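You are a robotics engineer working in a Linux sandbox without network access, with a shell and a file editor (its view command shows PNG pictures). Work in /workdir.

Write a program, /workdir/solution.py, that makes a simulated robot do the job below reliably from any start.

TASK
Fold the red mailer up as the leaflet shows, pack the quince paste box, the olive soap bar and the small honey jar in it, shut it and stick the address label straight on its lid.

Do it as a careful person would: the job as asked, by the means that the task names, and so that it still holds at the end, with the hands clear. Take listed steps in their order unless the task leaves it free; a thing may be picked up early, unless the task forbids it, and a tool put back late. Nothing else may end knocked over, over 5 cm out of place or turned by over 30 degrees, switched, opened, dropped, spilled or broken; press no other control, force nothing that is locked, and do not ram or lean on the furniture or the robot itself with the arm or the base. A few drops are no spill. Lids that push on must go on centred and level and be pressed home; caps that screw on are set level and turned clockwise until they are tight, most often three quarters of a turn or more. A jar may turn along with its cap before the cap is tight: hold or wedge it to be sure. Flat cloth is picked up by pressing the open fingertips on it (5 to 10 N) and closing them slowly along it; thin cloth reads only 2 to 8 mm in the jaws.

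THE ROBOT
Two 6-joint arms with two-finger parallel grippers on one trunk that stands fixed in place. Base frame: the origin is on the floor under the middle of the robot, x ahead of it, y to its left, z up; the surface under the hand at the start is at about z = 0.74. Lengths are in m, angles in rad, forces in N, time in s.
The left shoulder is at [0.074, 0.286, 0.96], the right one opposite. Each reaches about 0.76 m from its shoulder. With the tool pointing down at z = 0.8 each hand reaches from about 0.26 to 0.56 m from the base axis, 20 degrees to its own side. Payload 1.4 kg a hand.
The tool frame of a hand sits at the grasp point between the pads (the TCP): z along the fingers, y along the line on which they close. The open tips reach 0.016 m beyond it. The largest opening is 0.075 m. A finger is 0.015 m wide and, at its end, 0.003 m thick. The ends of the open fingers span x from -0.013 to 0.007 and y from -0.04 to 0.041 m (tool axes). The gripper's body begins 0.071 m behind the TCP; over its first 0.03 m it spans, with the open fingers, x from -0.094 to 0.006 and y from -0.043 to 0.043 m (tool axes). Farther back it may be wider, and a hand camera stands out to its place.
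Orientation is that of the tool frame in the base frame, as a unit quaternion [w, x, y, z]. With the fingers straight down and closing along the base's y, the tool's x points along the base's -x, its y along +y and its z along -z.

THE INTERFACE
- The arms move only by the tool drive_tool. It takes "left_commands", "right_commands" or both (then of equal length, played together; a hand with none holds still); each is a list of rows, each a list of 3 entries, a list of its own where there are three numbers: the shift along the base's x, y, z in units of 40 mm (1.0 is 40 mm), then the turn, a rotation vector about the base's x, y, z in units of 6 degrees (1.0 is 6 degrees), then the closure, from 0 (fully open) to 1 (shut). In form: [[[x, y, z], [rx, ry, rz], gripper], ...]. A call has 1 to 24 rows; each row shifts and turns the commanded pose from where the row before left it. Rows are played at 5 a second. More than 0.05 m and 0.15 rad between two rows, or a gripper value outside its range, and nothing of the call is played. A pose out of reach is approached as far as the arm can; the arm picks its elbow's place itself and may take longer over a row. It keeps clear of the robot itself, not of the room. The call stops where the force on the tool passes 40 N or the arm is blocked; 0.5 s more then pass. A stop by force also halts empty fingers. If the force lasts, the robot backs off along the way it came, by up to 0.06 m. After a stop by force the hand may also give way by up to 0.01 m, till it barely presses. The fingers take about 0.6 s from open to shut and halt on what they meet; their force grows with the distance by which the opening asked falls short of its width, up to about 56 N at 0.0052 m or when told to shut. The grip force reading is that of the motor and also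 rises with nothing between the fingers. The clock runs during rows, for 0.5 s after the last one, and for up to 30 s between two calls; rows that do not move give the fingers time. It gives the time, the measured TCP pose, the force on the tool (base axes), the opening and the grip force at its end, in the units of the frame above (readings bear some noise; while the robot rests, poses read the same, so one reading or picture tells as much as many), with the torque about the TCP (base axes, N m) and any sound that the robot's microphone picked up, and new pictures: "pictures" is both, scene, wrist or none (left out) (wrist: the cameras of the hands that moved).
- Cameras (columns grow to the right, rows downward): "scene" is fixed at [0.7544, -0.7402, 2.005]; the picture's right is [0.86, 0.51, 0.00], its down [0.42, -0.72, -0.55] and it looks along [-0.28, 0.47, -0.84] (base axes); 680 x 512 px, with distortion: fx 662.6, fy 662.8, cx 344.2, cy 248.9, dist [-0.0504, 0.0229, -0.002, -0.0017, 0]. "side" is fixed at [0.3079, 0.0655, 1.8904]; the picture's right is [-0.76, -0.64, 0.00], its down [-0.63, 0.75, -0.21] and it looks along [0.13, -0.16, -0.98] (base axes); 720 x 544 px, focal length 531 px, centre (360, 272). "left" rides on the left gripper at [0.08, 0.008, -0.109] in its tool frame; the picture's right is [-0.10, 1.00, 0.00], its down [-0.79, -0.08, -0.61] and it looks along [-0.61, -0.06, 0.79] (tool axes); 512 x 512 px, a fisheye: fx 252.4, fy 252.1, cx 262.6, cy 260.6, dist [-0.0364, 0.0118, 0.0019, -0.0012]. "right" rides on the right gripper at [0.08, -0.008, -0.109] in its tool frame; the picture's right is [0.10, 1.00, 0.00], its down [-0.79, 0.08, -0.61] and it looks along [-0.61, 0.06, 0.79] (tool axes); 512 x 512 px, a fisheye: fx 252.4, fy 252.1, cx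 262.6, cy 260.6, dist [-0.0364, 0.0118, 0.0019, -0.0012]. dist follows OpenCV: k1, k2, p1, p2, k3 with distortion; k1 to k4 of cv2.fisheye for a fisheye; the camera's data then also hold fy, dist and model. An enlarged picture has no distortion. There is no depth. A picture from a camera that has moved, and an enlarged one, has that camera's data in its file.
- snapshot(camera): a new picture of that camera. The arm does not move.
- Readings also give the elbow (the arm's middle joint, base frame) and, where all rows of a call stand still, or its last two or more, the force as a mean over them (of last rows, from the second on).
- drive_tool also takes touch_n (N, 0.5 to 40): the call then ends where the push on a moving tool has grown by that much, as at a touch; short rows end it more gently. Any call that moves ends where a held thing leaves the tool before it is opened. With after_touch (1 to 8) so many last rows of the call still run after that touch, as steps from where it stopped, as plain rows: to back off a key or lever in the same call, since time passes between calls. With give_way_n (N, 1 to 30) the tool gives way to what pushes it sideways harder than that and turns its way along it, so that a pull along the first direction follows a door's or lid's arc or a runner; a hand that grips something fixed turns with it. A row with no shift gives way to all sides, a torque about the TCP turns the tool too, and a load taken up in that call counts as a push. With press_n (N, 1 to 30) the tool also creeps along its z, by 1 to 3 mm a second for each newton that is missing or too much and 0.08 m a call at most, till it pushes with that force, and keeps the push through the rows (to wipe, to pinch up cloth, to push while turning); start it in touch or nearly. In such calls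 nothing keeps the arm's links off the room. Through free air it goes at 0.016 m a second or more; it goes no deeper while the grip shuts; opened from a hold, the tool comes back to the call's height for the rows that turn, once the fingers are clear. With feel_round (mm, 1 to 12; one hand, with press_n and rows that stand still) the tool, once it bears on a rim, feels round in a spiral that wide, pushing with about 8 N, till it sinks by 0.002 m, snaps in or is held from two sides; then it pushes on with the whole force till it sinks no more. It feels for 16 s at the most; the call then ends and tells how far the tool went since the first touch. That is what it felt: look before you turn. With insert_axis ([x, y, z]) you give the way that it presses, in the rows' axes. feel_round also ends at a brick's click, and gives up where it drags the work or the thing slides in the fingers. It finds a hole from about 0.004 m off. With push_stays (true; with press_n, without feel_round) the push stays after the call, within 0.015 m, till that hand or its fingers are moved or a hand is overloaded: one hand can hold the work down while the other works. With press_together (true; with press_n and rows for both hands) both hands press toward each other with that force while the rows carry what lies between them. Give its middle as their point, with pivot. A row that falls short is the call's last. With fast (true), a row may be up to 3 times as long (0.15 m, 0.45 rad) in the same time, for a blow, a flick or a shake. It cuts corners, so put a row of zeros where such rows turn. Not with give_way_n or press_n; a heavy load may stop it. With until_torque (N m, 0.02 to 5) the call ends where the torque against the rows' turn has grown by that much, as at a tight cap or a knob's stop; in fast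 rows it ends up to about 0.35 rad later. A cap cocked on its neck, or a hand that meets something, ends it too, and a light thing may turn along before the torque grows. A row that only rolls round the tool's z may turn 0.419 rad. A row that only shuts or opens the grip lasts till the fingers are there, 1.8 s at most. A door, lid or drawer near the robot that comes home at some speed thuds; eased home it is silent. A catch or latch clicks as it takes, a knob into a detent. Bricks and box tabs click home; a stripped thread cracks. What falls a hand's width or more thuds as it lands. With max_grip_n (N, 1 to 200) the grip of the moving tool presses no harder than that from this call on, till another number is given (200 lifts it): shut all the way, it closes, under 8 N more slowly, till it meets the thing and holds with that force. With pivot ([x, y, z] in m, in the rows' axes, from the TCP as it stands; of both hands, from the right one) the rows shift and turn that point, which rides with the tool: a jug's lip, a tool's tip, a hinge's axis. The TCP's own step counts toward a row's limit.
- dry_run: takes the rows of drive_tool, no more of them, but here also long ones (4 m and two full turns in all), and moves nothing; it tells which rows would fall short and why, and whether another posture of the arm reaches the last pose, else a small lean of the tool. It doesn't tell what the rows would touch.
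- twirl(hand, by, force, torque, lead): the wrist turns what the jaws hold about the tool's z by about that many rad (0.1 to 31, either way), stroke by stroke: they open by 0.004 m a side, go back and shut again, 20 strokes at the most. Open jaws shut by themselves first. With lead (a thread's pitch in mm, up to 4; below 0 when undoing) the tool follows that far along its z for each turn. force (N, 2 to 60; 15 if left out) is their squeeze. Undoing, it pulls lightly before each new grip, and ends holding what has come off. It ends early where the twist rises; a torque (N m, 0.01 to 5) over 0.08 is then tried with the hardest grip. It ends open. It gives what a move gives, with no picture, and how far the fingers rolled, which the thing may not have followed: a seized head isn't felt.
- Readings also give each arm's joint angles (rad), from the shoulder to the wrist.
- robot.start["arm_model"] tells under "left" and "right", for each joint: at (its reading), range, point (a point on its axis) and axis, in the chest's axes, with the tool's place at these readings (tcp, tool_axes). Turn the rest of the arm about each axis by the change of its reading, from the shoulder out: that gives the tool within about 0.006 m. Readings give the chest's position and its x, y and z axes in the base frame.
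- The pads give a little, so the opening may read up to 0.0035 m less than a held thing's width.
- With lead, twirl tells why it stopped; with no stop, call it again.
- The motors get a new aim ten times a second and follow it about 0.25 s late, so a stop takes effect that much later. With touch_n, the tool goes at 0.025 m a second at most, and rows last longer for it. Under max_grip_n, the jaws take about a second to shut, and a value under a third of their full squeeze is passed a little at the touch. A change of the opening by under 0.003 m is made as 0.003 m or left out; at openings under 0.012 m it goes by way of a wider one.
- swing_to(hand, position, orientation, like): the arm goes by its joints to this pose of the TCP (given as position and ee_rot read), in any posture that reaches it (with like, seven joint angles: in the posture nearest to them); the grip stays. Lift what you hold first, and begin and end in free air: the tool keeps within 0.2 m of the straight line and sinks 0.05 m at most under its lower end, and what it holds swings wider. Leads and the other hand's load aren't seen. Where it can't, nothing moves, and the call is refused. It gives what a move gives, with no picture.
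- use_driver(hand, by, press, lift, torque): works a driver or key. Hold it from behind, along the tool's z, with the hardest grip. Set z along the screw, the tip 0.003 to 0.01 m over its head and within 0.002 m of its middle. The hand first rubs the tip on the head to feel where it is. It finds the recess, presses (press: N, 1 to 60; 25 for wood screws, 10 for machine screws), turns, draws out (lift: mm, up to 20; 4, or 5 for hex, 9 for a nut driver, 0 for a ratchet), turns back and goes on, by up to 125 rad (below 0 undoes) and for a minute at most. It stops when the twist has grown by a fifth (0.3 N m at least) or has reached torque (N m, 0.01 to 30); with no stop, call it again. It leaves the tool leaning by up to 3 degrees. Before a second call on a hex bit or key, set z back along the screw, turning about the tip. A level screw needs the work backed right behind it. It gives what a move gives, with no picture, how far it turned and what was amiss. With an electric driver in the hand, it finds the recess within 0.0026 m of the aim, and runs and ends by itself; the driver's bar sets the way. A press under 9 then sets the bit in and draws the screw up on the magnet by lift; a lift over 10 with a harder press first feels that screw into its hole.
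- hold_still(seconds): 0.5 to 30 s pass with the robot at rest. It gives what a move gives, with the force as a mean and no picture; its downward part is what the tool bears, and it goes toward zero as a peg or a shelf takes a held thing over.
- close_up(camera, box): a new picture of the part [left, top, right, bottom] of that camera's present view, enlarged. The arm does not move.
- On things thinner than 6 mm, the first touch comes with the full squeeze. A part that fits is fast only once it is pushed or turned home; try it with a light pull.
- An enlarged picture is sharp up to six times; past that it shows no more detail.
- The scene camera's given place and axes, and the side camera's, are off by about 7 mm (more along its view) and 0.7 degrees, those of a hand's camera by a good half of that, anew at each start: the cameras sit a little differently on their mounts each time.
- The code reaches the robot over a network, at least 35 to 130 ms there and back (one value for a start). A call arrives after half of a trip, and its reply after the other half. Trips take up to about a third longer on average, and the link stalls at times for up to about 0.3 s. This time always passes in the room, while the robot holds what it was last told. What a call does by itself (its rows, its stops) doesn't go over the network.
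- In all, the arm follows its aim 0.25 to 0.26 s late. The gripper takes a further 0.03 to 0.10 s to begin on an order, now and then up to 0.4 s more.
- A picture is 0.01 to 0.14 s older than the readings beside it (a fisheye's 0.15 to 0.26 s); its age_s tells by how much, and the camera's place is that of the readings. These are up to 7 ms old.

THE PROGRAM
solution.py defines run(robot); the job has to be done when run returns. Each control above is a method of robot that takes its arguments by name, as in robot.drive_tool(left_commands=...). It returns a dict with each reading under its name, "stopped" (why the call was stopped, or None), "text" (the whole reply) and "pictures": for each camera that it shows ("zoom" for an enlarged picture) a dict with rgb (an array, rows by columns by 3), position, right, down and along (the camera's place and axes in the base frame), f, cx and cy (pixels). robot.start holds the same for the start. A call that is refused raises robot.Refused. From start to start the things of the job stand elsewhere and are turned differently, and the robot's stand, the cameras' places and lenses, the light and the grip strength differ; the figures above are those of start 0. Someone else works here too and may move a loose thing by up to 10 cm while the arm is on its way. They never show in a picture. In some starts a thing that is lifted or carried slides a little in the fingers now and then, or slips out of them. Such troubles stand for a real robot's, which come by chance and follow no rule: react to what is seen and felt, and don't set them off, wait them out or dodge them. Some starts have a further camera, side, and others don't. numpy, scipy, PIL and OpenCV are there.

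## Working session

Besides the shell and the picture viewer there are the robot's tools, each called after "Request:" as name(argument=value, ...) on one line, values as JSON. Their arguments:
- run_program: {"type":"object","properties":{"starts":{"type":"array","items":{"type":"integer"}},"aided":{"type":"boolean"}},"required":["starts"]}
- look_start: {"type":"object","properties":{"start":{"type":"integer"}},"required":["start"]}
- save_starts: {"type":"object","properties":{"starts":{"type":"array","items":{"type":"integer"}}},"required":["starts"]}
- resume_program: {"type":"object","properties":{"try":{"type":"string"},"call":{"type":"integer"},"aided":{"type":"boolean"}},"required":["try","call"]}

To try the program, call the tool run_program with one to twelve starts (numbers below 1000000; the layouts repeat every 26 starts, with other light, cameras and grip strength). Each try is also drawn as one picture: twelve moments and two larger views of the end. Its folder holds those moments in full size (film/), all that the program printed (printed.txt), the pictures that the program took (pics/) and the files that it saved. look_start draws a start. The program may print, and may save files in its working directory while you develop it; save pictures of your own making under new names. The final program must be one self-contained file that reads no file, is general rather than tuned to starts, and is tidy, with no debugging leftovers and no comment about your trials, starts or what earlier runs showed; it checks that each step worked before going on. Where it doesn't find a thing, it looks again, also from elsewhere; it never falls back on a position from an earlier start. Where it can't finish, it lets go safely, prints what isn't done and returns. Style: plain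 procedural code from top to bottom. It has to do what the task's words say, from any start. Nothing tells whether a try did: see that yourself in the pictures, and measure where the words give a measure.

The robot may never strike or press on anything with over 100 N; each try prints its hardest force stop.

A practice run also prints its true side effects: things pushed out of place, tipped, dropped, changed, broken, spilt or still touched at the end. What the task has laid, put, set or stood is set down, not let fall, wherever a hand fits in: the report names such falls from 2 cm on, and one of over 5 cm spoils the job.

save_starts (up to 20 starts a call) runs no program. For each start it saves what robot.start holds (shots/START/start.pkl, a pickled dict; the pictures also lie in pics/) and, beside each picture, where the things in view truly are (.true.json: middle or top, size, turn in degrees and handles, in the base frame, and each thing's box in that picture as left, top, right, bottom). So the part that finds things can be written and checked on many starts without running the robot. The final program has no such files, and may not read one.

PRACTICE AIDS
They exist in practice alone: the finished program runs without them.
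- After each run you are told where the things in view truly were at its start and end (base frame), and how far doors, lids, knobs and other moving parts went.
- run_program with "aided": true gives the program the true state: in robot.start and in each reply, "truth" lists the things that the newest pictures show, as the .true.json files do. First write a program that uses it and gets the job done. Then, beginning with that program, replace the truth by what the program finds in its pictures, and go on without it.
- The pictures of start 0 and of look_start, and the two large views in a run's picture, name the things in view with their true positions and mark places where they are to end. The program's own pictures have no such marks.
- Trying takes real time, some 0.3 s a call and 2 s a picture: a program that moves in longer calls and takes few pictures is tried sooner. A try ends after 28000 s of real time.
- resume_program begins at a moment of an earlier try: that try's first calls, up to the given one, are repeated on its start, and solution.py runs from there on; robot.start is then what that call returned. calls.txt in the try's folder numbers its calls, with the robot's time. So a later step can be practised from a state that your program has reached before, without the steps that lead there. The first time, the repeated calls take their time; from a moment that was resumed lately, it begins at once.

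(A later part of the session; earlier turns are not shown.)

```bash
cd /workdir; sed -n 260,520p src/e_fold.py
```

```text
    overbend('left', 1, 0, 30, 166)
    follow({'left': [wall(52, 115, 40), wall(52, 90, 50), wall(52, 60, 60), wall(100, 40, 60),
                     way_point(spot(-40, 220, 110), held(0, 10, -45))]}, speed=0.15, rest=0)
    follow({'right': [way_point(push=0 * Z), way_point(spot(0, -42, 35)), way_point(spot(0, -110, 100))]}, rest=0)
    stow(*HANDS)
    observe({'back': 97, 'lid': -7, 'left back ear': -43, 'right back ear': -43})


def round_the_lid():
    """The left hand's way from behind the upright lid to over the base."""
    return [way_point(spot(-150, 170, 210), held(0, 25, -10), 1), way_point(spot(-150, -25, 210), held(0, 25, 10)),
            way_point(spot(-50, -25, 110))]


def raise_front_wall():
    if angle('front') < 6:
        return bend_front()
    wall = lambda *values: on_wall(-1, 25, *values)
    follow({'left': round_the_lid() + [way_point(spot(-50, -20, 70))]}, speed=0.22, rest=0)
    press_on('left', spot(-50, 20, 3), held(0, 25, 12), 16, corner(25), 0.027)
    travel('right', spot(25, -140, 50), held(0, 0, 45), 1)
    follow({'right': [wall(75, 10, 45)]}, speed=0.15, rest=0)
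    follow({'right': [wall(73, 0, 45), wall(54, 0, 45)]}, speed=0.05, rest=0)
    follow({'right': [wall(52, *values) for values in ((20, 50, 0.1), (40, 55, 0.15), (65, 55, 0.25), (90, 55, 0.3), (110, 55, 0.4),
                                                       (130, 55, 0.45))]}, speed=0.1, rest=0)
    overbend('right', -1, 25, 50, 170)
    follow({'right': [wall(52, 120, 50), wall(52, 90, 50), wall(60, 60, 45), wall(100, 60, 45)]}, speed=0.15, rest=0)
    follow({'left': [way_point(push=0 * Z), way_point(spot(-50, 10, 25))] + round_the_lid()[::-1]}, speed=0.18, rest=0)
    stow(*HANDS)
    observe({'front': 96, 'left front ear': -44, 'right front ear': -44})


def lies_at(stage):
    return np.linalg.norm(S['mailer'][:2] - S['stages'][stage]) < 0.016 and abs(wrap(S['mailer'][2] + 90)) < 7


def carry(stage):
    """Takes the mailer by its front wall and slides it to its place for a stage, with the lid away from the robot."""
    let_go_of_base()
    on_front = lambda z, opening: way_point(spot(0, -61.5 - 31.5 * heading(angle('front'))[0], z), held(0, 15), closure(opening))
    if wrap(S['mailer'][2]) > -45:
        follow({'left': round_the_lid()}, speed=0.22, rest=0)
    go_to({'left': on_front(100, 40)})
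    follow({'left': [on_front(33, 40)]}, speed=0.1)
    settle('left')
    move('left', grip=1, max_grip_n=15, rest=3)
    if not 0.0012 < width('left') < 0.007:
        raise Balked('the front wall is not in the fingers')
    start, path = S['mailer'][:3].copy(), []
    change = vec(*S['stages'][stage] - start[:2], wrap(-90 - start[2]))
    S['mailer'][SLOT['front']] = 90
    for share in np.linspace(0, 1, 10)[1:]:
        S['mailer'][:3] = start + share * change
        path.append(on_front(33, 0))
    follow({'left': path}, speed=0.12)
    settle('left')
    follow({'left': [on_front(33, 30)]}, max_grip_n=200)
    follow({'left': [on_front(120, 30)]}, rest=0)
    observe()


# ---------------------------------------------------------------- the ears and the side walls
# s is measured from the mailer's middle out to the side of the hand in question.

def at_side(hand, s, y, z):
    return spot(OUT[hand] * s, y, z)


def side_way(hand, v):
    return way(OUT[hand] * v[0], v[1], v[2])


def mirrored(hand, yaw=0, lean=0, roll=0):
    return held(90 + OUT[hand] * yaw, lean, OUT[hand] * roll)


def on_base(hand, z, press=0.0, s=57, y=-6):
    return way_point(at_side(hand, s, y, z), mirrored(hand, -22, 26, 10), 1, -press * Z, corner(26))


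def let_go_of_base():
    hand, S['holder'] = S['holder'], None
    if hand:
        follow({hand: [on_base(hand, 5), on_base(hand, 40, y=-8), on_base(hand, 110, s=62, y=-20), on_base(hand, 130, s=170, y=-25)]},
               speed=0.15, rest=0)
        stow(hand)


def hold_base(hand):
    """Presses the base to the table with this hand, and sees where that has left the mailer."""
    if S['holder'] and (S['holder'] != hand or np.linalg.norm(tip(hand, corner(26)) - on_base(hand, 5)['p']) > 0.01):
        let_go_of_base()
        observe()
    if not S['holder']:
        go_to({hand: on_base(hand, 110, s=62, y=-20)})
        follow({hand: [on_base(hand, 50, y=-8)]})
        settle(hand, within=0.002)
        follow({hand: touch_down(on_base(hand, 3)['p'], 16, corner(26))})
        S['holder'] = hand
        observe()


def bend_inner_wall(hand):
    let_go_of_base()
    caught = lift_edge(hand, at_side(hand, 168, -5, 0), way(OUT[hand], 0), 0.0603, mirrored(hand, 0, 30))
    travel(hand, at_side(hand, 200, -20, 120), mirrored(hand, 0, 20, 10), 1)
    observe({hand + ' inner': 14 * caught})


def on_ear(hand, end, degrees, attitude, push=0.0, off=0.0):
    """The fingers on the outside of a back (end 1) or front (end -1) ear that is turned in by so much."""
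    c, s = heading(np.clip(angle('back' if end > 0 else 'front'), 80, 90))
    up, inward = vec(0, end * c, s), vec(0, -end * s, c)
    c, s = heading(degrees)
    normal, height, radius = inward * c - X * s, np.interp(degrees, (25, 80), (18, 25)), np.interp(degrees, (25, 80), (43, 37))
    p = vec(95, end * 61.5, 1.5) + height * up + radius * (X * c + inward * s) - (off + 6) * normal
    return way_point(at_side(hand, *p), mirrored(hand, *attitude), 1, side_way(hand, normal) * push)


def ears_in(hand):
    return min(angle(hand + ' front ear'), angle(hand + ' back ear')) > 65


def fold_ears(hand):
    """Sweeps the ears of one side in, each far past square."""
    hold_base(OTHER[hand])
    front, back = (lambda *values, **options: on_ear(hand, -1, *values, **options),
                   lambda *values, **options: on_ear(hand, 1, *values, **options))
    free = lambda s, y, z, attitude: way_point(at_side(hand, s, y, z), mirrored(hand, *attitude), 1, 0 * Z)
    if angle(hand + ' front ear') <= 65:
        go_to({hand: free(135, -128, 95, (-42, 0, 45))})
        follow({hand: [free(120, -128, 20, (-42, 0, 45))]})
        settle(hand, within=0.002)
        follow({hand: [front(-30, (-45, 0, 45)), front(-5, (-45, 0, 43)),
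                       front(25, (-42, 0, 40), 0.3), front(60, (-25, 0, 40), 0.5), front(90, (-15, 3, 42), 1),
                       front(120, (-10, 5, 37), 1), front(150, (-8, 6, 33), 1)]}, rest=12)
        follow({hand: [front(120, (-10, 5, 37)), front(90, (-12, 5, 42), off=8), free(135, -15, 50, (-8, 8, 42))]}, speed=0.18, rest=0)
    if angle(hand + ' back ear') <= 65:
        go_to({hand: free(175, 0, 70, (-5, 15, 45))})
        follow({hand: [free(185, 126, 70, (-5, 24, 50)), free(122, 127, 21, (-5, 22, 50))]}, speed=0.18)
        settle(hand, within=0.002)
        follow({hand: [back(-30, (-5, 16, 48)), back(-5, (-2, 13, 46)), back(25, (-2, 8, 42), 0.3), back(60, (-12, 3, 42), 0.5),
                       back(90, (-25, 0, 43), 1), back(120, (-40, 3, 42), 1), back(159, (-52, 5, 42), 1)]}, rest=12)
        follow({hand: [back(120, (-40, 0, 42)), back(90, (-25, 0, 45), off=8), free(135, 5, 60, (-20, 5, 42))]}, speed=0.18, rest=0)
    follow({hand: [free(200, 0, 95, (0, 15, 45))]}, speed=0.18, rest=0)
    observe({hand + ' front ear': 92, hand + ' back ear': 85})


def seat_back_ear(hand):
    """Draws the back wall upright by its ear, which stands too high for the side wall otherwise."""
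    at = lambda y, z, opening, push=0 * Z: way_point(at_side(hand, 95, y, z), mirrored(hand, 0, 30, 5), closure(opening), push)
    go_to({hand: at(10, 100, 45)})
    follow({hand: [at(30, 65, 45), at(30, 40, 45)]}, speed=0.1, rest=0)
    follow({hand: [at(30, 40, 0)]}, rest=3, max_grip_n=6)
    follow({hand: [at(24, 29, 0, way(0, -1, -4))]}, speed=0.04, rest=4)
    follow({hand: [at(24, 29, 45)]}, speed=0.05, rest=2, max_grip_n=200)
    follow({hand: [at(10, 100, 45)]}, speed=0.15, rest=0)


def fork(hand, s, z, opening, lean, roll, push=(0, 0)):
    """The hand over a side wall, placed by its inner finger."""
    return way_point(at_side(hand, s, -3, z), mirrored(hand, 0, lean, roll), closure(opening), side_way(hand, (push[0], 0, push[1])),
                     corner(lean) + OUT[hand] * opening / 2 * MM * Y)


def on_inner_wall(outer, curl, radius, off):
    """A point (s, z) off the back of the inner wall, and the way to push there; curl is its angle to the outer wall."""
    top, normal = np.interp(curl, (0, 45, 130, 180), (0, 10, 85, 95)), heading(outer + curl + 90)
    return (98.3, 1.5) + 63 * heading(outer) + 6.7 * heading(outer + top) + radius * heading(outer + curl) - off * normal, normal


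def straddle(hand, outer, curl, radius, height):
    """One finger curls the inner wall over while the other keeps the outer wall up.

    Pushed near its crease and drawn away from it, the wall bends at the first of its two creases, as it has to."""
    p, normal = on_inner_wall(outer, curl, radius, 2.5)
    gap = (98.3, 1.5) + height * heading(outer) - 3 * heading(outer + 90) - p
    push = (45 + curl) / radius
    support = max(0, (170 - push * (p - (98.3, 1.5)) @ heading(outer + curl)) / height)
    return fork(hand, *p, np.linalg.norm(gap), 28, np.clip(-bearing(gap), 6, 58),
                push * (normal + 0.3 * heading(outer + curl)) + support * heading(outer + 90))


def roll_side(hand):
    """Gets under the side flap, raises it and rolls the inner wall over the ears."""
    go_to({hand: fork(hand, 250, 50, 0, 15, 45)})
    follow({hand: [fork(hand, 243, 12, 0, 15, 45)]}, speed=0.15, rest=0)
    follow({hand: [fork(hand, 241, 4, 0, 15, 45), fork(hand, 220, 4, 0, 15, 45)]}, speed=0.05, rest=0)
    path = []
    for outer, curl, radius, opening, roll, push in ((8, 20, 48, 0, 50, 0.5), (25, 28, 38, 0, 55, 1.2), (45, 32, 30, 0, 55, 1.3),
                                                     (65, 33, 24, 0, 50, 1.5), (66, 33, 24, 52, 50, 1.5)):
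        p, normal = on_inner_wall(outer, curl, radius, 4.5)
        path.append(fork(hand, *p, opening, 25, roll, push * normal))
    follow({hand: path[:-1]}, rest=0)
    lag = 0 * Z
    for point in path[-1:] + [straddle(hand, *values) for values in ((82, 36, 23, 45), (92, 48, 22, 45), (92, 72, 23, 42), (92, 98, 26, 40),
                                                                     (91, 124, 31, 37), (89, 150, 36, 33), (89, 168, 38, 29))]:
        follow({hand: [{**point, 'p': point['p'] + lag}]}, speed=0.07, late=True)
        lag = np.clip(lag - 0.7 * (tip(hand, point['at']) - point['p']), -0.015, 0.015)


def lock_side(hand):
    """Pinches the foot of the double wall a little tighter each time, so that the tabs find their slots, and presses it home."""
    def on_top(z, opening, press=0):
        return way_point(at_side(hand, 93, 0, z), mirrored(hand, 0, 28), closure(opening), -press * Z, corner(28))

    def work(path, rest=1):
        paths = {hand: path, OTHER[hand]: [on_base(OTHER[hand], 5, 9)]}
        try:
            follow(paths, speed=0.05, rest=rest)
        except Balked:
            follow(paths, speed=0.03, rest=rest)

    work([fork(hand, 68, z, 34, 28, 4, (0, -press)) for z, press in ((36, 0), (17, 0), (10, 0), (5, 0), (5, 3), (5, 8))], 2)
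    approach = [fork(hand, 70, 5, 32, 28, 4)]
    for _ in range(3):
        work(approach + [fork(hand, 86, 5, 16, 28, -2)])
        for opening in 12, 11.4, 10.9, 10.4, 9.9, 9.4, 0:
            work([way_point(grip=closure(opening))], 3)
            work([way_point(grip=closure(16))])
        work([fork(hand, 87, 20, 15, 28, 0), on_top(30, 26), on_top(85, 26), on_top(80, 0)], 3)
        work([on_top(67, 0), on_top(67, 0, 20)], 3)
        if S['clicks']:
            break
        approach = [on_top(67, 0), on_top(85, 0), on_top(85, 30), on_top(20, 30)]
    follow({hand: [on_top(67, 0), on_top(110, 0)]}, speed=0.1, rest=0)
    travel(hand, at_side(hand, 200, -25, 130), mirrored(hand, 0, 20, 10))


def locked(hand):
    """Whether the wall's tabs were heard to click, and the wall is seen to stand."""
    if hand not in S['locked'] and S['clicks'] and angle(hand + ' outer') > 80:
        S['locked'].append(hand)
        S['clicks'] = 0
        for name in 'front', 'back', hand + ' front ear', hand + ' back ear':
            S['mailer'][SLOT[name]] = 90
    return hand in S['locked']


def fold_side(hand):
    outer = angle(hand + ' outer')
    if outer < 8 and angle(hand + ' top') + angle(hand + ' inner') < 7:
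        return bend_inner_wall(hand)
    if outer < 20 and not ears_in(hand):
        return fold_ears(hand)
    if not S['locked']:
        carry('ears')
    hold_base(OTHER[hand])
    if not S['locked'] and outer < 8:
        seat_back_ear(hand)
    S['clicks'] = 0
    roll_side(hand)
    lock_side(hand)
    let_go_of_base()
    observe({hand + ' outer': 90, hand + ' top': 92, hand + ' inner': 88})
```

```bash
cd /workdir; cat src/f_shut.py src/g_label.py src/h_run.py
```

```text
# ---------------------------------------------------------------- packing

def slot_of(name):
    x, y, yaw = GOODS[name]['slot']
    return vec(*spot(x, y)[:2], S['mailer'][2] + yaw)


def look_inside(name):
    """Notes whether a thing lies in the box, looking from one side and if need be from another."""
    for attitude in held(0, 10), held(40, 15, 10), held(70, 25):
        if name not in S['packed']:
            travel('left', at_side('left', 120, -40, 170), held(0, 10), 0)
            go_to({'left': gaze(spot(0, -20), attitude, 0.28)}, rest=2)
            if seek(photograph('left'), name, spot(0, 0), 0.085, 3) is not None:
                S['packed'].append(name)
    stow('left')


def pack(name):
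    """Carries a thing in from the side, under the height of the lid, and sets it down in its slot."""
    hand, (x, y, _) = THINGS[name]['hand'], GOODS[name]['slot']
    if name not in S['things']:
        look_inside(name)
        return name in S['packed'] or find(name)
    lean = pick_up(name, [GOODS[name]['lean']])
    if lean is None:
        park(name)
        return stow(hand)
    del S['things'][name]
    over = lambda p, height, opening=0: grasp_point(name, vec(*p[:2], slot_of(name)[2]), lean, height, opening)
    gate, rim = at_side(hand, 225, -35, 0), spot(x, min(y, 0) - 10)
    follow({hand: [way_point(tip(hand) + 0.075 * Z)]}, rest=0, carrying=True)
    follow({hand: route(hand, over(gate, 105)) + [over(rim, 105)]}, speed=0.15, rest=0, carrying=True)
    if not holds(name):
        raise Balked(f'the {name} has slipped')
    follow({hand: [over(slot_of(name), 63), over(slot_of(name), 33)]}, speed=0.08, rest=0, carrying=True)
    set_down(name, slot_of(name), lean, 3)
    follow({hand: [over(rim, 105, 55), over(gate, 105, 55)]}, speed=0.15, rest=0)
    observe()


# ---------------------------------------------------------------- shutting the lid
# gape is the lid's angle from shut.

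HINGE = vec(0, 62.5, 64.5)


def gape():
    return 180 - angle('back') - angle('lid')


def lid_axes(gape):
    """The way along the lid from its hinge, and its inner normal."""
    return vec(0, *heading(180 - gape)), vec(0, *heading(270 - gape))


def wing_axes(gape, wing, up, out):
    """A point of a wing, so far from the lid's hinge and from its own crease; the ways along and out from the crease; its normal."""
    (along, inner), (c, s) = lid_axes(gape), heading(wing)
    return HINGE + 87 * X + up * along + out * (c * X + s * inner), along, c * X + s * inner, c * inner - s * X


def on_rim(hand, s, z, press=0.0):
    return way_point(at_side(hand, s, -28, z), mirrored(hand, 0, 18, 55), closure(40), -press * Z, corner(18) + OUT[hand] * 0.02 * Y)


def let_go_of_rim():
    hand, S['holder'] = S['holder'], None
    if hand:
        follow({hand: [on_rim(hand, 82, 61), on_rim(hand, 82, 75), on_rim(hand, 86, 95), on_rim(hand, 170, 110)]}, speed=0.1, rest=0)
        stow(hand)


def hold_rim(hand):
    """Holds the box down with the open jaws astride a side wall."""
    if S['holder'] != hand:
        if S['holder']:
            let_go_of_rim()
            observe()
        go_to({hand: on_rim(hand, 150, 110)})
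        follow({hand: [on_rim(hand, 90, 95), on_rim(hand, 86, 66), on_rim(hand, 82, 60), on_rim(hand, 82, 60, 16)]}, speed=0.1)
        S['holder'] = hand
        observe({'lid': angle('lid')})


def on_wing(hand, gape, wing, opening, back=0.0, moment=0.0):
    """The jaws on both faces of a wing, or drawn back from there."""
    p, along, out, normal = wing_axes(gape, wing, 82, 38)
    axis = heading(50) @ (along, out)
    R = tool_axes(side_way(hand, -axis), side_way(hand, normal))
    R = R @ about(Z, 180 * (R[:, 0] @ side_way(hand, out) < 0))
    return way_point(at_side(hand, *p + back * axis), R, closure(opening), 0 * Z,
                     twist=moment * cross(side_way(hand, out), side_way(hand, normal)))


def pinch(hand, open_point, shut_point):
    follow({hand: [open_point]}, speed=0.1)
    follow({hand: [shut_point]}, rest=3)
    if not 0.001 < width(hand) < 0.007:
        raise Balked('the flap is not in the fingers')


def crease_wing(hand):
    hold_rim(OTHER[hand])
    now = gape(), angle(hand + ' wing')
    go_to({hand: on_wing(hand, *now, 55, 50)})
    pinch(hand, on_wing(hand, *now, 55), on_wing(hand, *now, 0))
    follow({hand: [on_wing(hand, 88, wing, 0, 0, 0.2) for wing in (15, 30, 50, 70, 90, 110, 122, 130) if wing > now[1]]},
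           speed=0.18, rest=15)
    follow({hand: [on_wing(hand, 88, wing, 0) for wing in (110, 90, 74)]}, speed=0.18, rest=0)
    follow({hand: [on_wing(hand, 88, 72, 30), on_wing(hand, 88, 70, 30, 50), on_wing(hand, 88, 55, 30, 70)]}, speed=0.15, rest=0)
    observe({hand + ' wing': 72, 'lid': -5})


def on_tuck(gape, tuck, opening, back=0.0, moment=0.0, press=0.0):
    """The right hand's jaws on both faces of the tuck flap, or drawn back from there."""
    out, normal = lid_axes(gape - tuck)
    axis = heading(38) @ (out, X)
    R = tool_axes(way(*-axis), way(*normal))
    R = R @ about(Z, 180 * (R[:, 0] @ way(*heading(-52) @ (out, X)) > 0))
    return way_point(spot(*HINGE + 119.7 * lid_axes(gape)[0] + 36 * out + 15 * X + back * axis), R, closure(opening), -press * Z,
                     twist=moment * way(1, 0))


def crease_tuck():
    """Bends the tuck flap far over, then brings the lid forward by it."""
    hold_rim('left')
    now = gape(), angle('tuck')
    go_to({'right': on_tuck(*now, 55, 50)})
    pinch('right', on_tuck(*now, 55), on_tuck(*now, 0))
    follow({'right': [on_tuck(gape, tuck, 0, moment=0.25) for gape, tuck in ((98, 25), (101, 45), (105, 68), (110, 90), (116, 110))
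                      if tuck > now[1]]}, speed=0.15, rest=15)
    follow({'right': [on_tuck(100, 80, 0), on_tuck(88, 62, 0)]}, speed=0.15, rest=0)
    let_go_of_rim()
    follow({'right': [on_tuck(78, 60, 0, press=2), on_tuck(66, 58, 0, press=4)]}, rest=12)
    follow({'right': [on_tuck(77, 60, 0), on_tuck(78, 60, 40), on_tuck(78, 60, 40, 70)]}, speed=0.15, rest=0)
    stow('right')
    observe({'tuck': 60, 'lid': 7})


def astride_wing(hand, gape, wing, push=0.0, press=0.0, off=0.0, up=0.0):
    """The open jaws astride the edge between lid and wing: one finger on the lid, the other on the wing."""
    (c, s), (u, v) = heading(np.interp(gape, (25, 80), (10, 60))), heading(np.interp(gape, (40, 80), (44, 55)))
    (p, along, _, normal), inner = wing_axes(gape, wing, 85, 39 * v), lid_axes(gape)[1]
    R = tool_axes(side_way(hand, -c * (v * X - u * inner) - s * along), side_way(hand, u * X + v * inner))
    R = R @ about(Z, 180 * (R[:, 0] @ side_way(hand, along) < 0))
    return way_point(at_side(hand, *p - 1.5 * normal + off * X - up * inner), R, closure(40), side_way(hand, press * inner - push * X),
                     TIP + np.sign(R[:, 1] @ side_way(hand, X)) * 0.02 * Y)


def enter_wings():
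    """Both hands squeeze the wings in and bring the lid down till they are well inside the side walls."""
    both = lambda *steps: {hand: [astride_wing(hand, *step) for step in steps] for hand in HANDS}
    start = gape()
    go_to({hand: astride_wing(hand, start, 74, off=45, up=8) for hand in HANDS})
    follow(both((start, 74, 0, 0, 8, 8), (start, 74, 0, 0.3, 2)), speed=0.08)
    follow(both((start, 96, 2.5, 0.5)), speed=0.06, rest=3)
    follow(both(*[(gape, 96, 2.5, 1.5) for gape in np.linspace(start, 45, 4)[1:]]), speed=0.06, rest=3)
    follow(both((35, 96, 2.5, 2), (24, 94, 2.5, 2.5)), speed=0.06, rest=3)
    follow(both((24, 90, 0, 2.5)), rest=25)
    follow(both((35, 90, 0, 0, 5, 5), (40, 90, 0, 0, 45, 40)), speed=0.1, rest=0)
    S['mailer'][:2] += way(0, -0.02)[:2]
    stow(*HANDS)
    observe({'lid': 38, 'left wing': 87, 'right wing': 87})


def behind_box(y=70, z=52, push=0.0, x=10):
    return way_point(spot(x, y, z), held(180, 50, 5), 1, way(0, -push), corner(38))


def astride_tuck(gape, tuck, out, opening, off=0.0, push=0.0, x=-8):
    """One finger on the tuck flap, pushing toward the lid's hinge, the other over the lid."""
    along, normal = lid_axes(gape - tuck)
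    p = HINGE + 119.7 * lid_axes(gape)[0] + out * along - (2 + off) * normal + x * X
    return way_point(spot(*p), held(0, 28, 30), closure(opening), way(*push * unit(HINGE + x * X - p)), corner(28) - opening / 2 * MM * Y)


def on_lid(gape, opening, roll, press=0.0, up=0.0):
    along, inner = lid_axes(gape)
    return way_point(spot(*HINGE + 92 * along - (1.5 + up) * inner - 8 * X), held(0, 28, roll), closure(opening), way(*press * inner),
                     corner(28) + opening / 2 * MM * Y)


def shut_lid():
    """With the right hand behind the box, the left steers the tuck flap in behind the front wall and presses the lid home."""
    start, tuck, lag = gape(), angle('tuck'), 0 * Z
    go_to({'right': behind_box(100, 100, x=150)})
    follow({'right': [behind_box(90, 70), behind_box(80), behind_box(71)]}, speed=0.1)
    go_to({'left': astride_tuck(start, tuck, 36, 48, 40, x=-140)})
    follow({'left': [astride_tuck(start, tuck, 36, 48, 35), astride_tuck(start, tuck, 36, 48, 8)]})
    stop, origin = behind_box(), S['mailer'][:2].copy()
    for *shape, push in ((start - 4, 66, 37, 48, 0.5), (43, 78, 37, 46, 1.5), (40, 90, 36, 44, 2.5), (38, 101, 35, 41, 3),
                         (35, 111, 33, 38, 3.5), (33, 114, 32, 36, 3.5), (26, 114, 32, 36, 3.5), (20, 113, 32, 36, 3.5),
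                         (16, 112, 32, 36, 3.5)):
        point = astride_tuck(*shape, push=push)
        follow({'left': [{**point, 'p': point['p'] + lag}], 'right': [{**stop, 'push': way(0, -push)}]}, speed=0.06)
        lag = np.clip(lag - 0.7 * (tip('left', point['at']) - point['p']), -0.02, 0.02)
        S['mailer'][:2] = origin + (tip('right', stop['at']) - stop['p']) @ way(0, 1) * way(0, 1)[:2]
    follow({'left': [on_lid(16, 40, 20, 2), on_lid(15, 52, 3, 2.5)], 'right': [behind_box(), behind_box(85)]}, speed=0.06)
    follow({'left': [on_lid(8, 60, 3, 4)], 'right': [behind_box(95, 90)]}, speed=0.06)
    follow({'left': [on_lid(0, 70, 3, 6), on_lid(0, 70, 3, 14)]}, speed=0.06, rest=25)
    follow({'left': [on_lid(0, 70, 3), on_lid(0, 70, 3, 0, 70)], 'right': [behind_box(100, 130, x=100)]}, speed=0.1, rest=0)
    stow(*HANDS)
    observe({'lid': 90, 'tuck': 88})
    if gape() < 14:
        S['mailer'][SLOT['lid']] = 180 - angle('back')


# ---------------------------------------------------------------- the label
# The right hand takes it by its near end; flip tells on which side of the fingers the camera is then.

LID_TOP, NIP, LAYING_PITCH = 66, 27, 32


def on_label(middle, yaw, flip, pitch, along=-NIP, up=0.0, opening=0.0, back=0.0):
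    """The jaws over and under a level label, so many mm along it and up from its middle."""
    R = down(yaw, 90 - pitch) @ about(Z, 90 * flip)
    return way_point(middle + (vec(*along * heading(yaw), up) - back * R[:, 2]) * MM, R, closure(opening), 0 * Z)


def choose_label_grip(place):
    """The flip and the pitch with which the label is best reached."""
    options = []
    for flip in -1, 1:
        for pitch in range(15, 71, 5):
            points = [on_label(top_of(LABEL, place), place[2], flip, pitch, *step) for step in ((-NIP, 0, 0, 35), (), (-15, 80))]
            room = min(margin('right', point['p'], point['R']) for point in points)
            if room > 1:
                options.append((2 * min(room, 10) - abs(pitch - 30) - 3 * flip, flip, pitch))
    if not options:
        raise Trouble('the label cannot be reached')
    return max(options)[1:]


def labelling_place(flip):
    return vec(0.435, S['stages']['shut'][1], -88 if flip < 0 else -52)


def lies_for_label(flip):
    off = S['mailer'][:3] - labelling_place(flip)
    return np.linalg.norm(off[:2]) < 0.022 and abs(wrap(off[2])) < 9


def beside_box(hand, s, z, push=0.0):
    return way_point(at_side(hand, s, 0, z), mirrored(hand, 0, 28, 33), 1, side_way(hand, (-push, 0, 0)))


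def shove(place):
    """Takes the shut box between both hands and slides it to a place."""
    both = lambda *steps: {hand: [beside_box(hand, *step) for step in steps] for hand in HANDS}
    go_to({hand: beside_box(hand, 135, 100) for hand in HANDS})
    follow(both((120, 35)))
    settle(*HANDS, within=0.002)
    follow(both((103, 35), (103, 35, 4)), speed=0.06)
    start, paths = S['mailer'][:3].copy(), {hand: [] for hand in HANDS}
    for share in np.linspace(0, 1, 9)[1:]:
        S['mailer'][:3] = start + share * vec(*(place - start)[:2], wrap(place[2] - start[2]))
        for hand in HANDS:
            paths[hand].append(beside_box(hand, 103, 35, 4))
    follow(paths, speed=0.08, rest=2)
    follow(both((103, 35), (122, 40), (135, 110)), rest=0)
    observe()


def fit_label(view, outline, starts, steps, hidden=False):
    """Fits the values of an outline to the label's white, part of which the hand may hide. None if it is not there."""
    layer = likeness(view, LABEL, outline(starts[0]).mean(0))
    layer[hidden & (view['hand'] > 0) & (layer < 0)] = 0
    values, worth = max((climb(lambda values: cover(view, [outline(values)], layer), start, steps) for start in starts),
                        key=lambda result: result[1])
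    if worth < 0.55 * cover(view, [outline(values)], np.ones_like(layer)):
        return None
    blue = cv2.morphologyEx(view['rgb'][..., 2], cv2.MORPH_CLOSE, np.ones((5, 5)))

    def contrast(values):
        corners = outline(values)
        pixels = project(view, np.linspace(corners, np.roll(corners, -1, 0), 12)[1:-1])
        normals = np.gradient(pixels, axis=0)[..., ::-1] * (1, -1)
        normals *= np.sign(((pixels - pixels.mean((0, 1))) * normals).sum()) / np.linalg.norm(normals, axis=-1, keepdims=True)
        return (sample(blue, pixels - 1.2 * normals) - sample(blue, pixels + 1.2 * normals)).sum()

    return climb(contrast, values, steps / 2)[0]


def take_label(flip, pitch):
    """Measures the label from close by, pinches the end that overhangs the feeder, and peels it off."""
    middle, yaw, opening = top_of(LABEL, S['things'][LABEL]), S['things'][LABEL][2], np.interp(pitch, (25, 60), (32, 44))
    at = lambda *step: on_label(middle, yaw, flip, pitch, *step)
    go_to({'right': at(-NIP, 45, opening, 35)})
    follow({'right': [at(-NIP, 15, opening, 35)]}, speed=0.08, rest=2)
    view = photograph('right')
    axes = tool_axes(middle - view['p'], Z) * MM
    off = fit_label(view, lambda off: middle + axes @ off[:3] + oblong(85, 60) * MM @ about(Z, yaw + off[3]).T, [np.zeros(4)],
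                    vec(3, 3, 5, 3))
    if off is None or np.abs(off).max() > 20:
        raise Balked('the label has moved')
    middle, yaw = middle + axes @ off[:3], yaw + off[3]
    nip = NIP - 3 - 2 * min(S['label_tries'], 3)
    for back in 25, 0:
        follow({'right': [at(-nip, 2, opening, back)]}, speed=0.06)
        settle('right', within=0.002, tries=2)
    follow({'right': [at(-nip, 2)]}, rest=4, max_grip_n=20)
    S.update(carried=LABEL, taken=(at(-nip, 2), flip), label_tries=S['label_tries'] + 1)
    follow({'right': [at(3 - nip, 20), at(13 - nip, 40), at(13 - nip, 90)]}, speed=0.04, carrying=True)


def over_lid(x, y, z, opening=42, roll=0.0):
    return way_point(spot(x, y, LID_TOP + z), held(0, 25, roll), closure(opening), 0 * Z, corner(25))


def look_at_lid():
    go_to({'left': gaze(spot(0, 15, LID_TOP), held(50, 20, -10), 0.24)}, rest=2)
    return photograph('left')


def label_offset(yaw):
    """How the label lies in the fingers: along and across (mm) and turned, from where it should. None if it is not there."""
    tilt = about(Z, yaw) @ about(Y, LAYING_PITCH + 6)
    outline = lambda off: tip('right') + (oblong(85, 60) @ about(Z, off[2]).T + vec(NIP + off[0], off[1], 0)) * MM @ tilt.T
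    return fit_label(look_at_lid(), outline, [vec(0, 0, turned) for turned in (0, -25, 25)], vec(4, 4, 6), True)


def lay_label(flip):
    """Lowers the label on the lid, far end first; the left hand pins it while the right draws out from under it."""
    off, yaw = np.zeros(3), S['mailer'][2] + 90
    pin = lambda x, y, z: over_lid(x, y, z, 0, -27 if flip > 0 else -3)

    def at(*step):
        middle = spot(0, 4, LID_TOP) - about(Z, yaw - off[2]) @ vec(*off[:2], 0) * MM
        return on_label(middle, yaw - off[2], flip, LAYING_PITCH, *step)

    go_to({'right': at(-17, 100)}, carrying=True)
    for _ in range(3):
        follow({'right': [at(-17, 60)]}, carrying=True)
        settle('right')
        before, off = off, label_offset(yaw - off[2])
        if off is None:
            S['carried'] = None
            raise Balked('the label is not in the fingers')
        if np.abs(off - before).max() < 2.5:
            break
    go_to({'left': pin(-110, 70, 90)})
    for step in (-17, 52), (-17, 42), (-23, 25), (-28, 10), (-28, 5):
        follow({'right': [at(*step)]}, speed=0.04)
        if step[1] > 50:
            settle('right')
    S['things'].pop(LABEL, None)
    follow({'left': [pin(0, 24, 40), pin(0, 24, 20)]})
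    settle('left', within=0.002)
    follow({'left': touch_down(spot(0, 24, LID_TOP), 8, corner(25))[1:]}, rest=3)
    follow({'right': [at(-28, 8, 8)]}, rest=2, max_grip_n=200)
    S['carried'] = None
    follow({'right': [at(-50, 10, 8), at(-60, 30, 8), at(-62, 70, 8)]}, speed=0.04, rest=0)
    follow({'left': [pin(0, 24, 0), pin(0, 24, 25)]}, rest=0)
    stow('right')


def press_label():
    """Dabs the label down all over with the open fingertips, and sees how far off the middle and how askew it sticks."""
    for x, y in (0, 10), (0, -10), (-19, -12), (-19, 12), (19, 12), (19, -12):
        follow({'left': [over_lid(x, y, 15)]}, rest=0)
        follow({'left': touch_down(spot(x, y, LID_TOP), 12, corner(25))[2:]}, rest=3)
        follow({'left': [over_lid(x, y, 0), over_lid(x, y, 15)]}, rest=0)
    follow({'left': [over_lid(0, 0, 80)]}, rest=0)
    observe({'lid': 90})
    outline = lambda off: spot(off[0], off[1], LID_TOP) + oblong(85, 60) * MM @ about(Z, S['mailer'][2] + 90 + off[2]).T
    S['stuck'] = fit_label(look_at_lid(), outline, [vec(0, 0, turned) for turned in (0, -25, 25)], vec(4, 4, 6), True)
    stow('left')


def put_label_on():
    if LABEL in S['things'] and not S['carried']:
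        flip, pitch = choose_label_grip(find(LABEL))
        stow('right')
        if not lies_for_label(flip):
            return shove(labelling_place(flip))
        take_label(flip, pitch)
    if S['carried']:
        lay_label(S['taken'][1])
    else:
        go_to({'left': over_lid(0, 0, 80)})
    press_label()


# ---------------------------------------------------------------- the job

def clear_the_table():
    if not S['rounds']:
        calibrate(9)
    for name in THINGS:
        find(name)
        stand_by(THINGS[name]['hand'])
    plan_stages()
    for name in GOODS:
        persist(f'the {name} stays in the way', lambda: not in_the_way(name, S['things'][name]), park, name)
        stow(THINGS[name]['hand'])
    observe()


def raise_walls():
    ready = lambda: angle('back') > 20 or blank_ready(2) and angle('front') >= 10 and angle('tuck') > 8
    persist('the blank does not come to lie ready', ready, prepare_blank, creases=('front', 'tuck'), tries=30)
    persist('the back wall does not stand', lambda: angle('back') > 80, raise_back_wall, creases=('back', 'lid'))
    persist('the front wall does not stand', lambda: angle('front') > 80, raise_front_wall, creases=('front',))


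def turn_in_ears():
    persist('the mailer does not turn round', lambda: lies_at('ears'), carry, 'ears')
    for hand in HANDS:
        persist(f'the {hand} flap does not come off the table', lambda: angle(hand + ' inner') > 7, bend_inner_wall, hand,
                creases=(hand + ' inner',))
    for hand in 'right', 'left':
        persist(f'the {hand} ears do not stay in', lambda: ears_in(hand), fold_ears, hand,
                creases=(hand + ' front ear', hand + ' back ear'))


def lock_sides():
    for hand, stage in ('left', 'wall'), ('right', 'shut'):
        persist(f'the {hand} wall does not lock', lambda: locked(hand), fold_side, hand,
                creases=(hand + ' outer', hand + ' top', hand + ' inner'), tries=5)
        persist('the box does not come to its place', lambda: lies_at(stage), carry, stage)


def pack_goods():
    for name in GOODS:
        persist(f'the {name} is not in the box', lambda: name in S['packed'], pack, name, tries=10)


def shut_box():
    persist('the box does not come to its place', lambda: gape() < 70 or lies_at('shut'), carry, 'shut')
    for hand in HANDS:
        persist(f'the {hand} wing does not stay bent', lambda: angle(hand + ' wing') > 55, crease_wing, hand, creases=(hand + ' wing',))
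    persist('the tuck flap does not stay bent', lambda: angle('tuck') > 45, crease_tuck, creases=('tuck', 'lid'))
    persist('the wings do not go in', lambda: gape() < 62, enter_wings, creases=('lid', 'left wing', 'right wing'))
    persist('the lid does not shut', lambda: gape() < 5, shut_lid, creases=('tuck', 'lid'))


def stick_label():
    persist('the label is not on the lid', lambda: S['stuck'] is not None, put_label_on, tries=7)
    if abs(S['stuck'][2]) > 8:
        raise Trouble('the label is not straight')


def carry_out(stage):
    """Does a stage of the job; held up between two steps, it takes the hands away and goes on."""
    for _ in range(3):
        try:
            return stage()
        except Balked:
            back_off()
    raise Trouble('the arms are held up again and again')


def give_up():
    """Leaves nothing in the hands, and the hands clear of the work."""
    try:
        if S['carried'] == LABEL:
            point = S['taken'][0]
            go_to({'right': {**point, 'p': point['p'] + 0.08 * Z}})
            follow({'right': [point, way_point(grip=closure(20))]}, speed=0.05, rest=3)
            S['carried'] = None
        back_off()
    except (Trouble, Balked, S['robot'].Refused):
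        print('The hands could not be taken away.')


def run(robot):
    begin(robot)
    to_do = {clear_the_table: 'making room', raise_walls: 'the front and back walls', turn_in_ears: 'the ears',
             lock_sides: 'the side walls', pack_goods: 'packing', shut_box: 'shutting the lid', stick_label: 'the label'}
    try:
        for stage in list(to_do):
            carry_out(stage)
            del to_do[stage]
    except (Trouble, robot.Refused) as trouble:
        give_up()
        print(f'Stopped, as {trouble}. Not done: {", ".join(to_do.values())}.')
        return
    print('The mailer is folded, packed, shut and labelled.')
```

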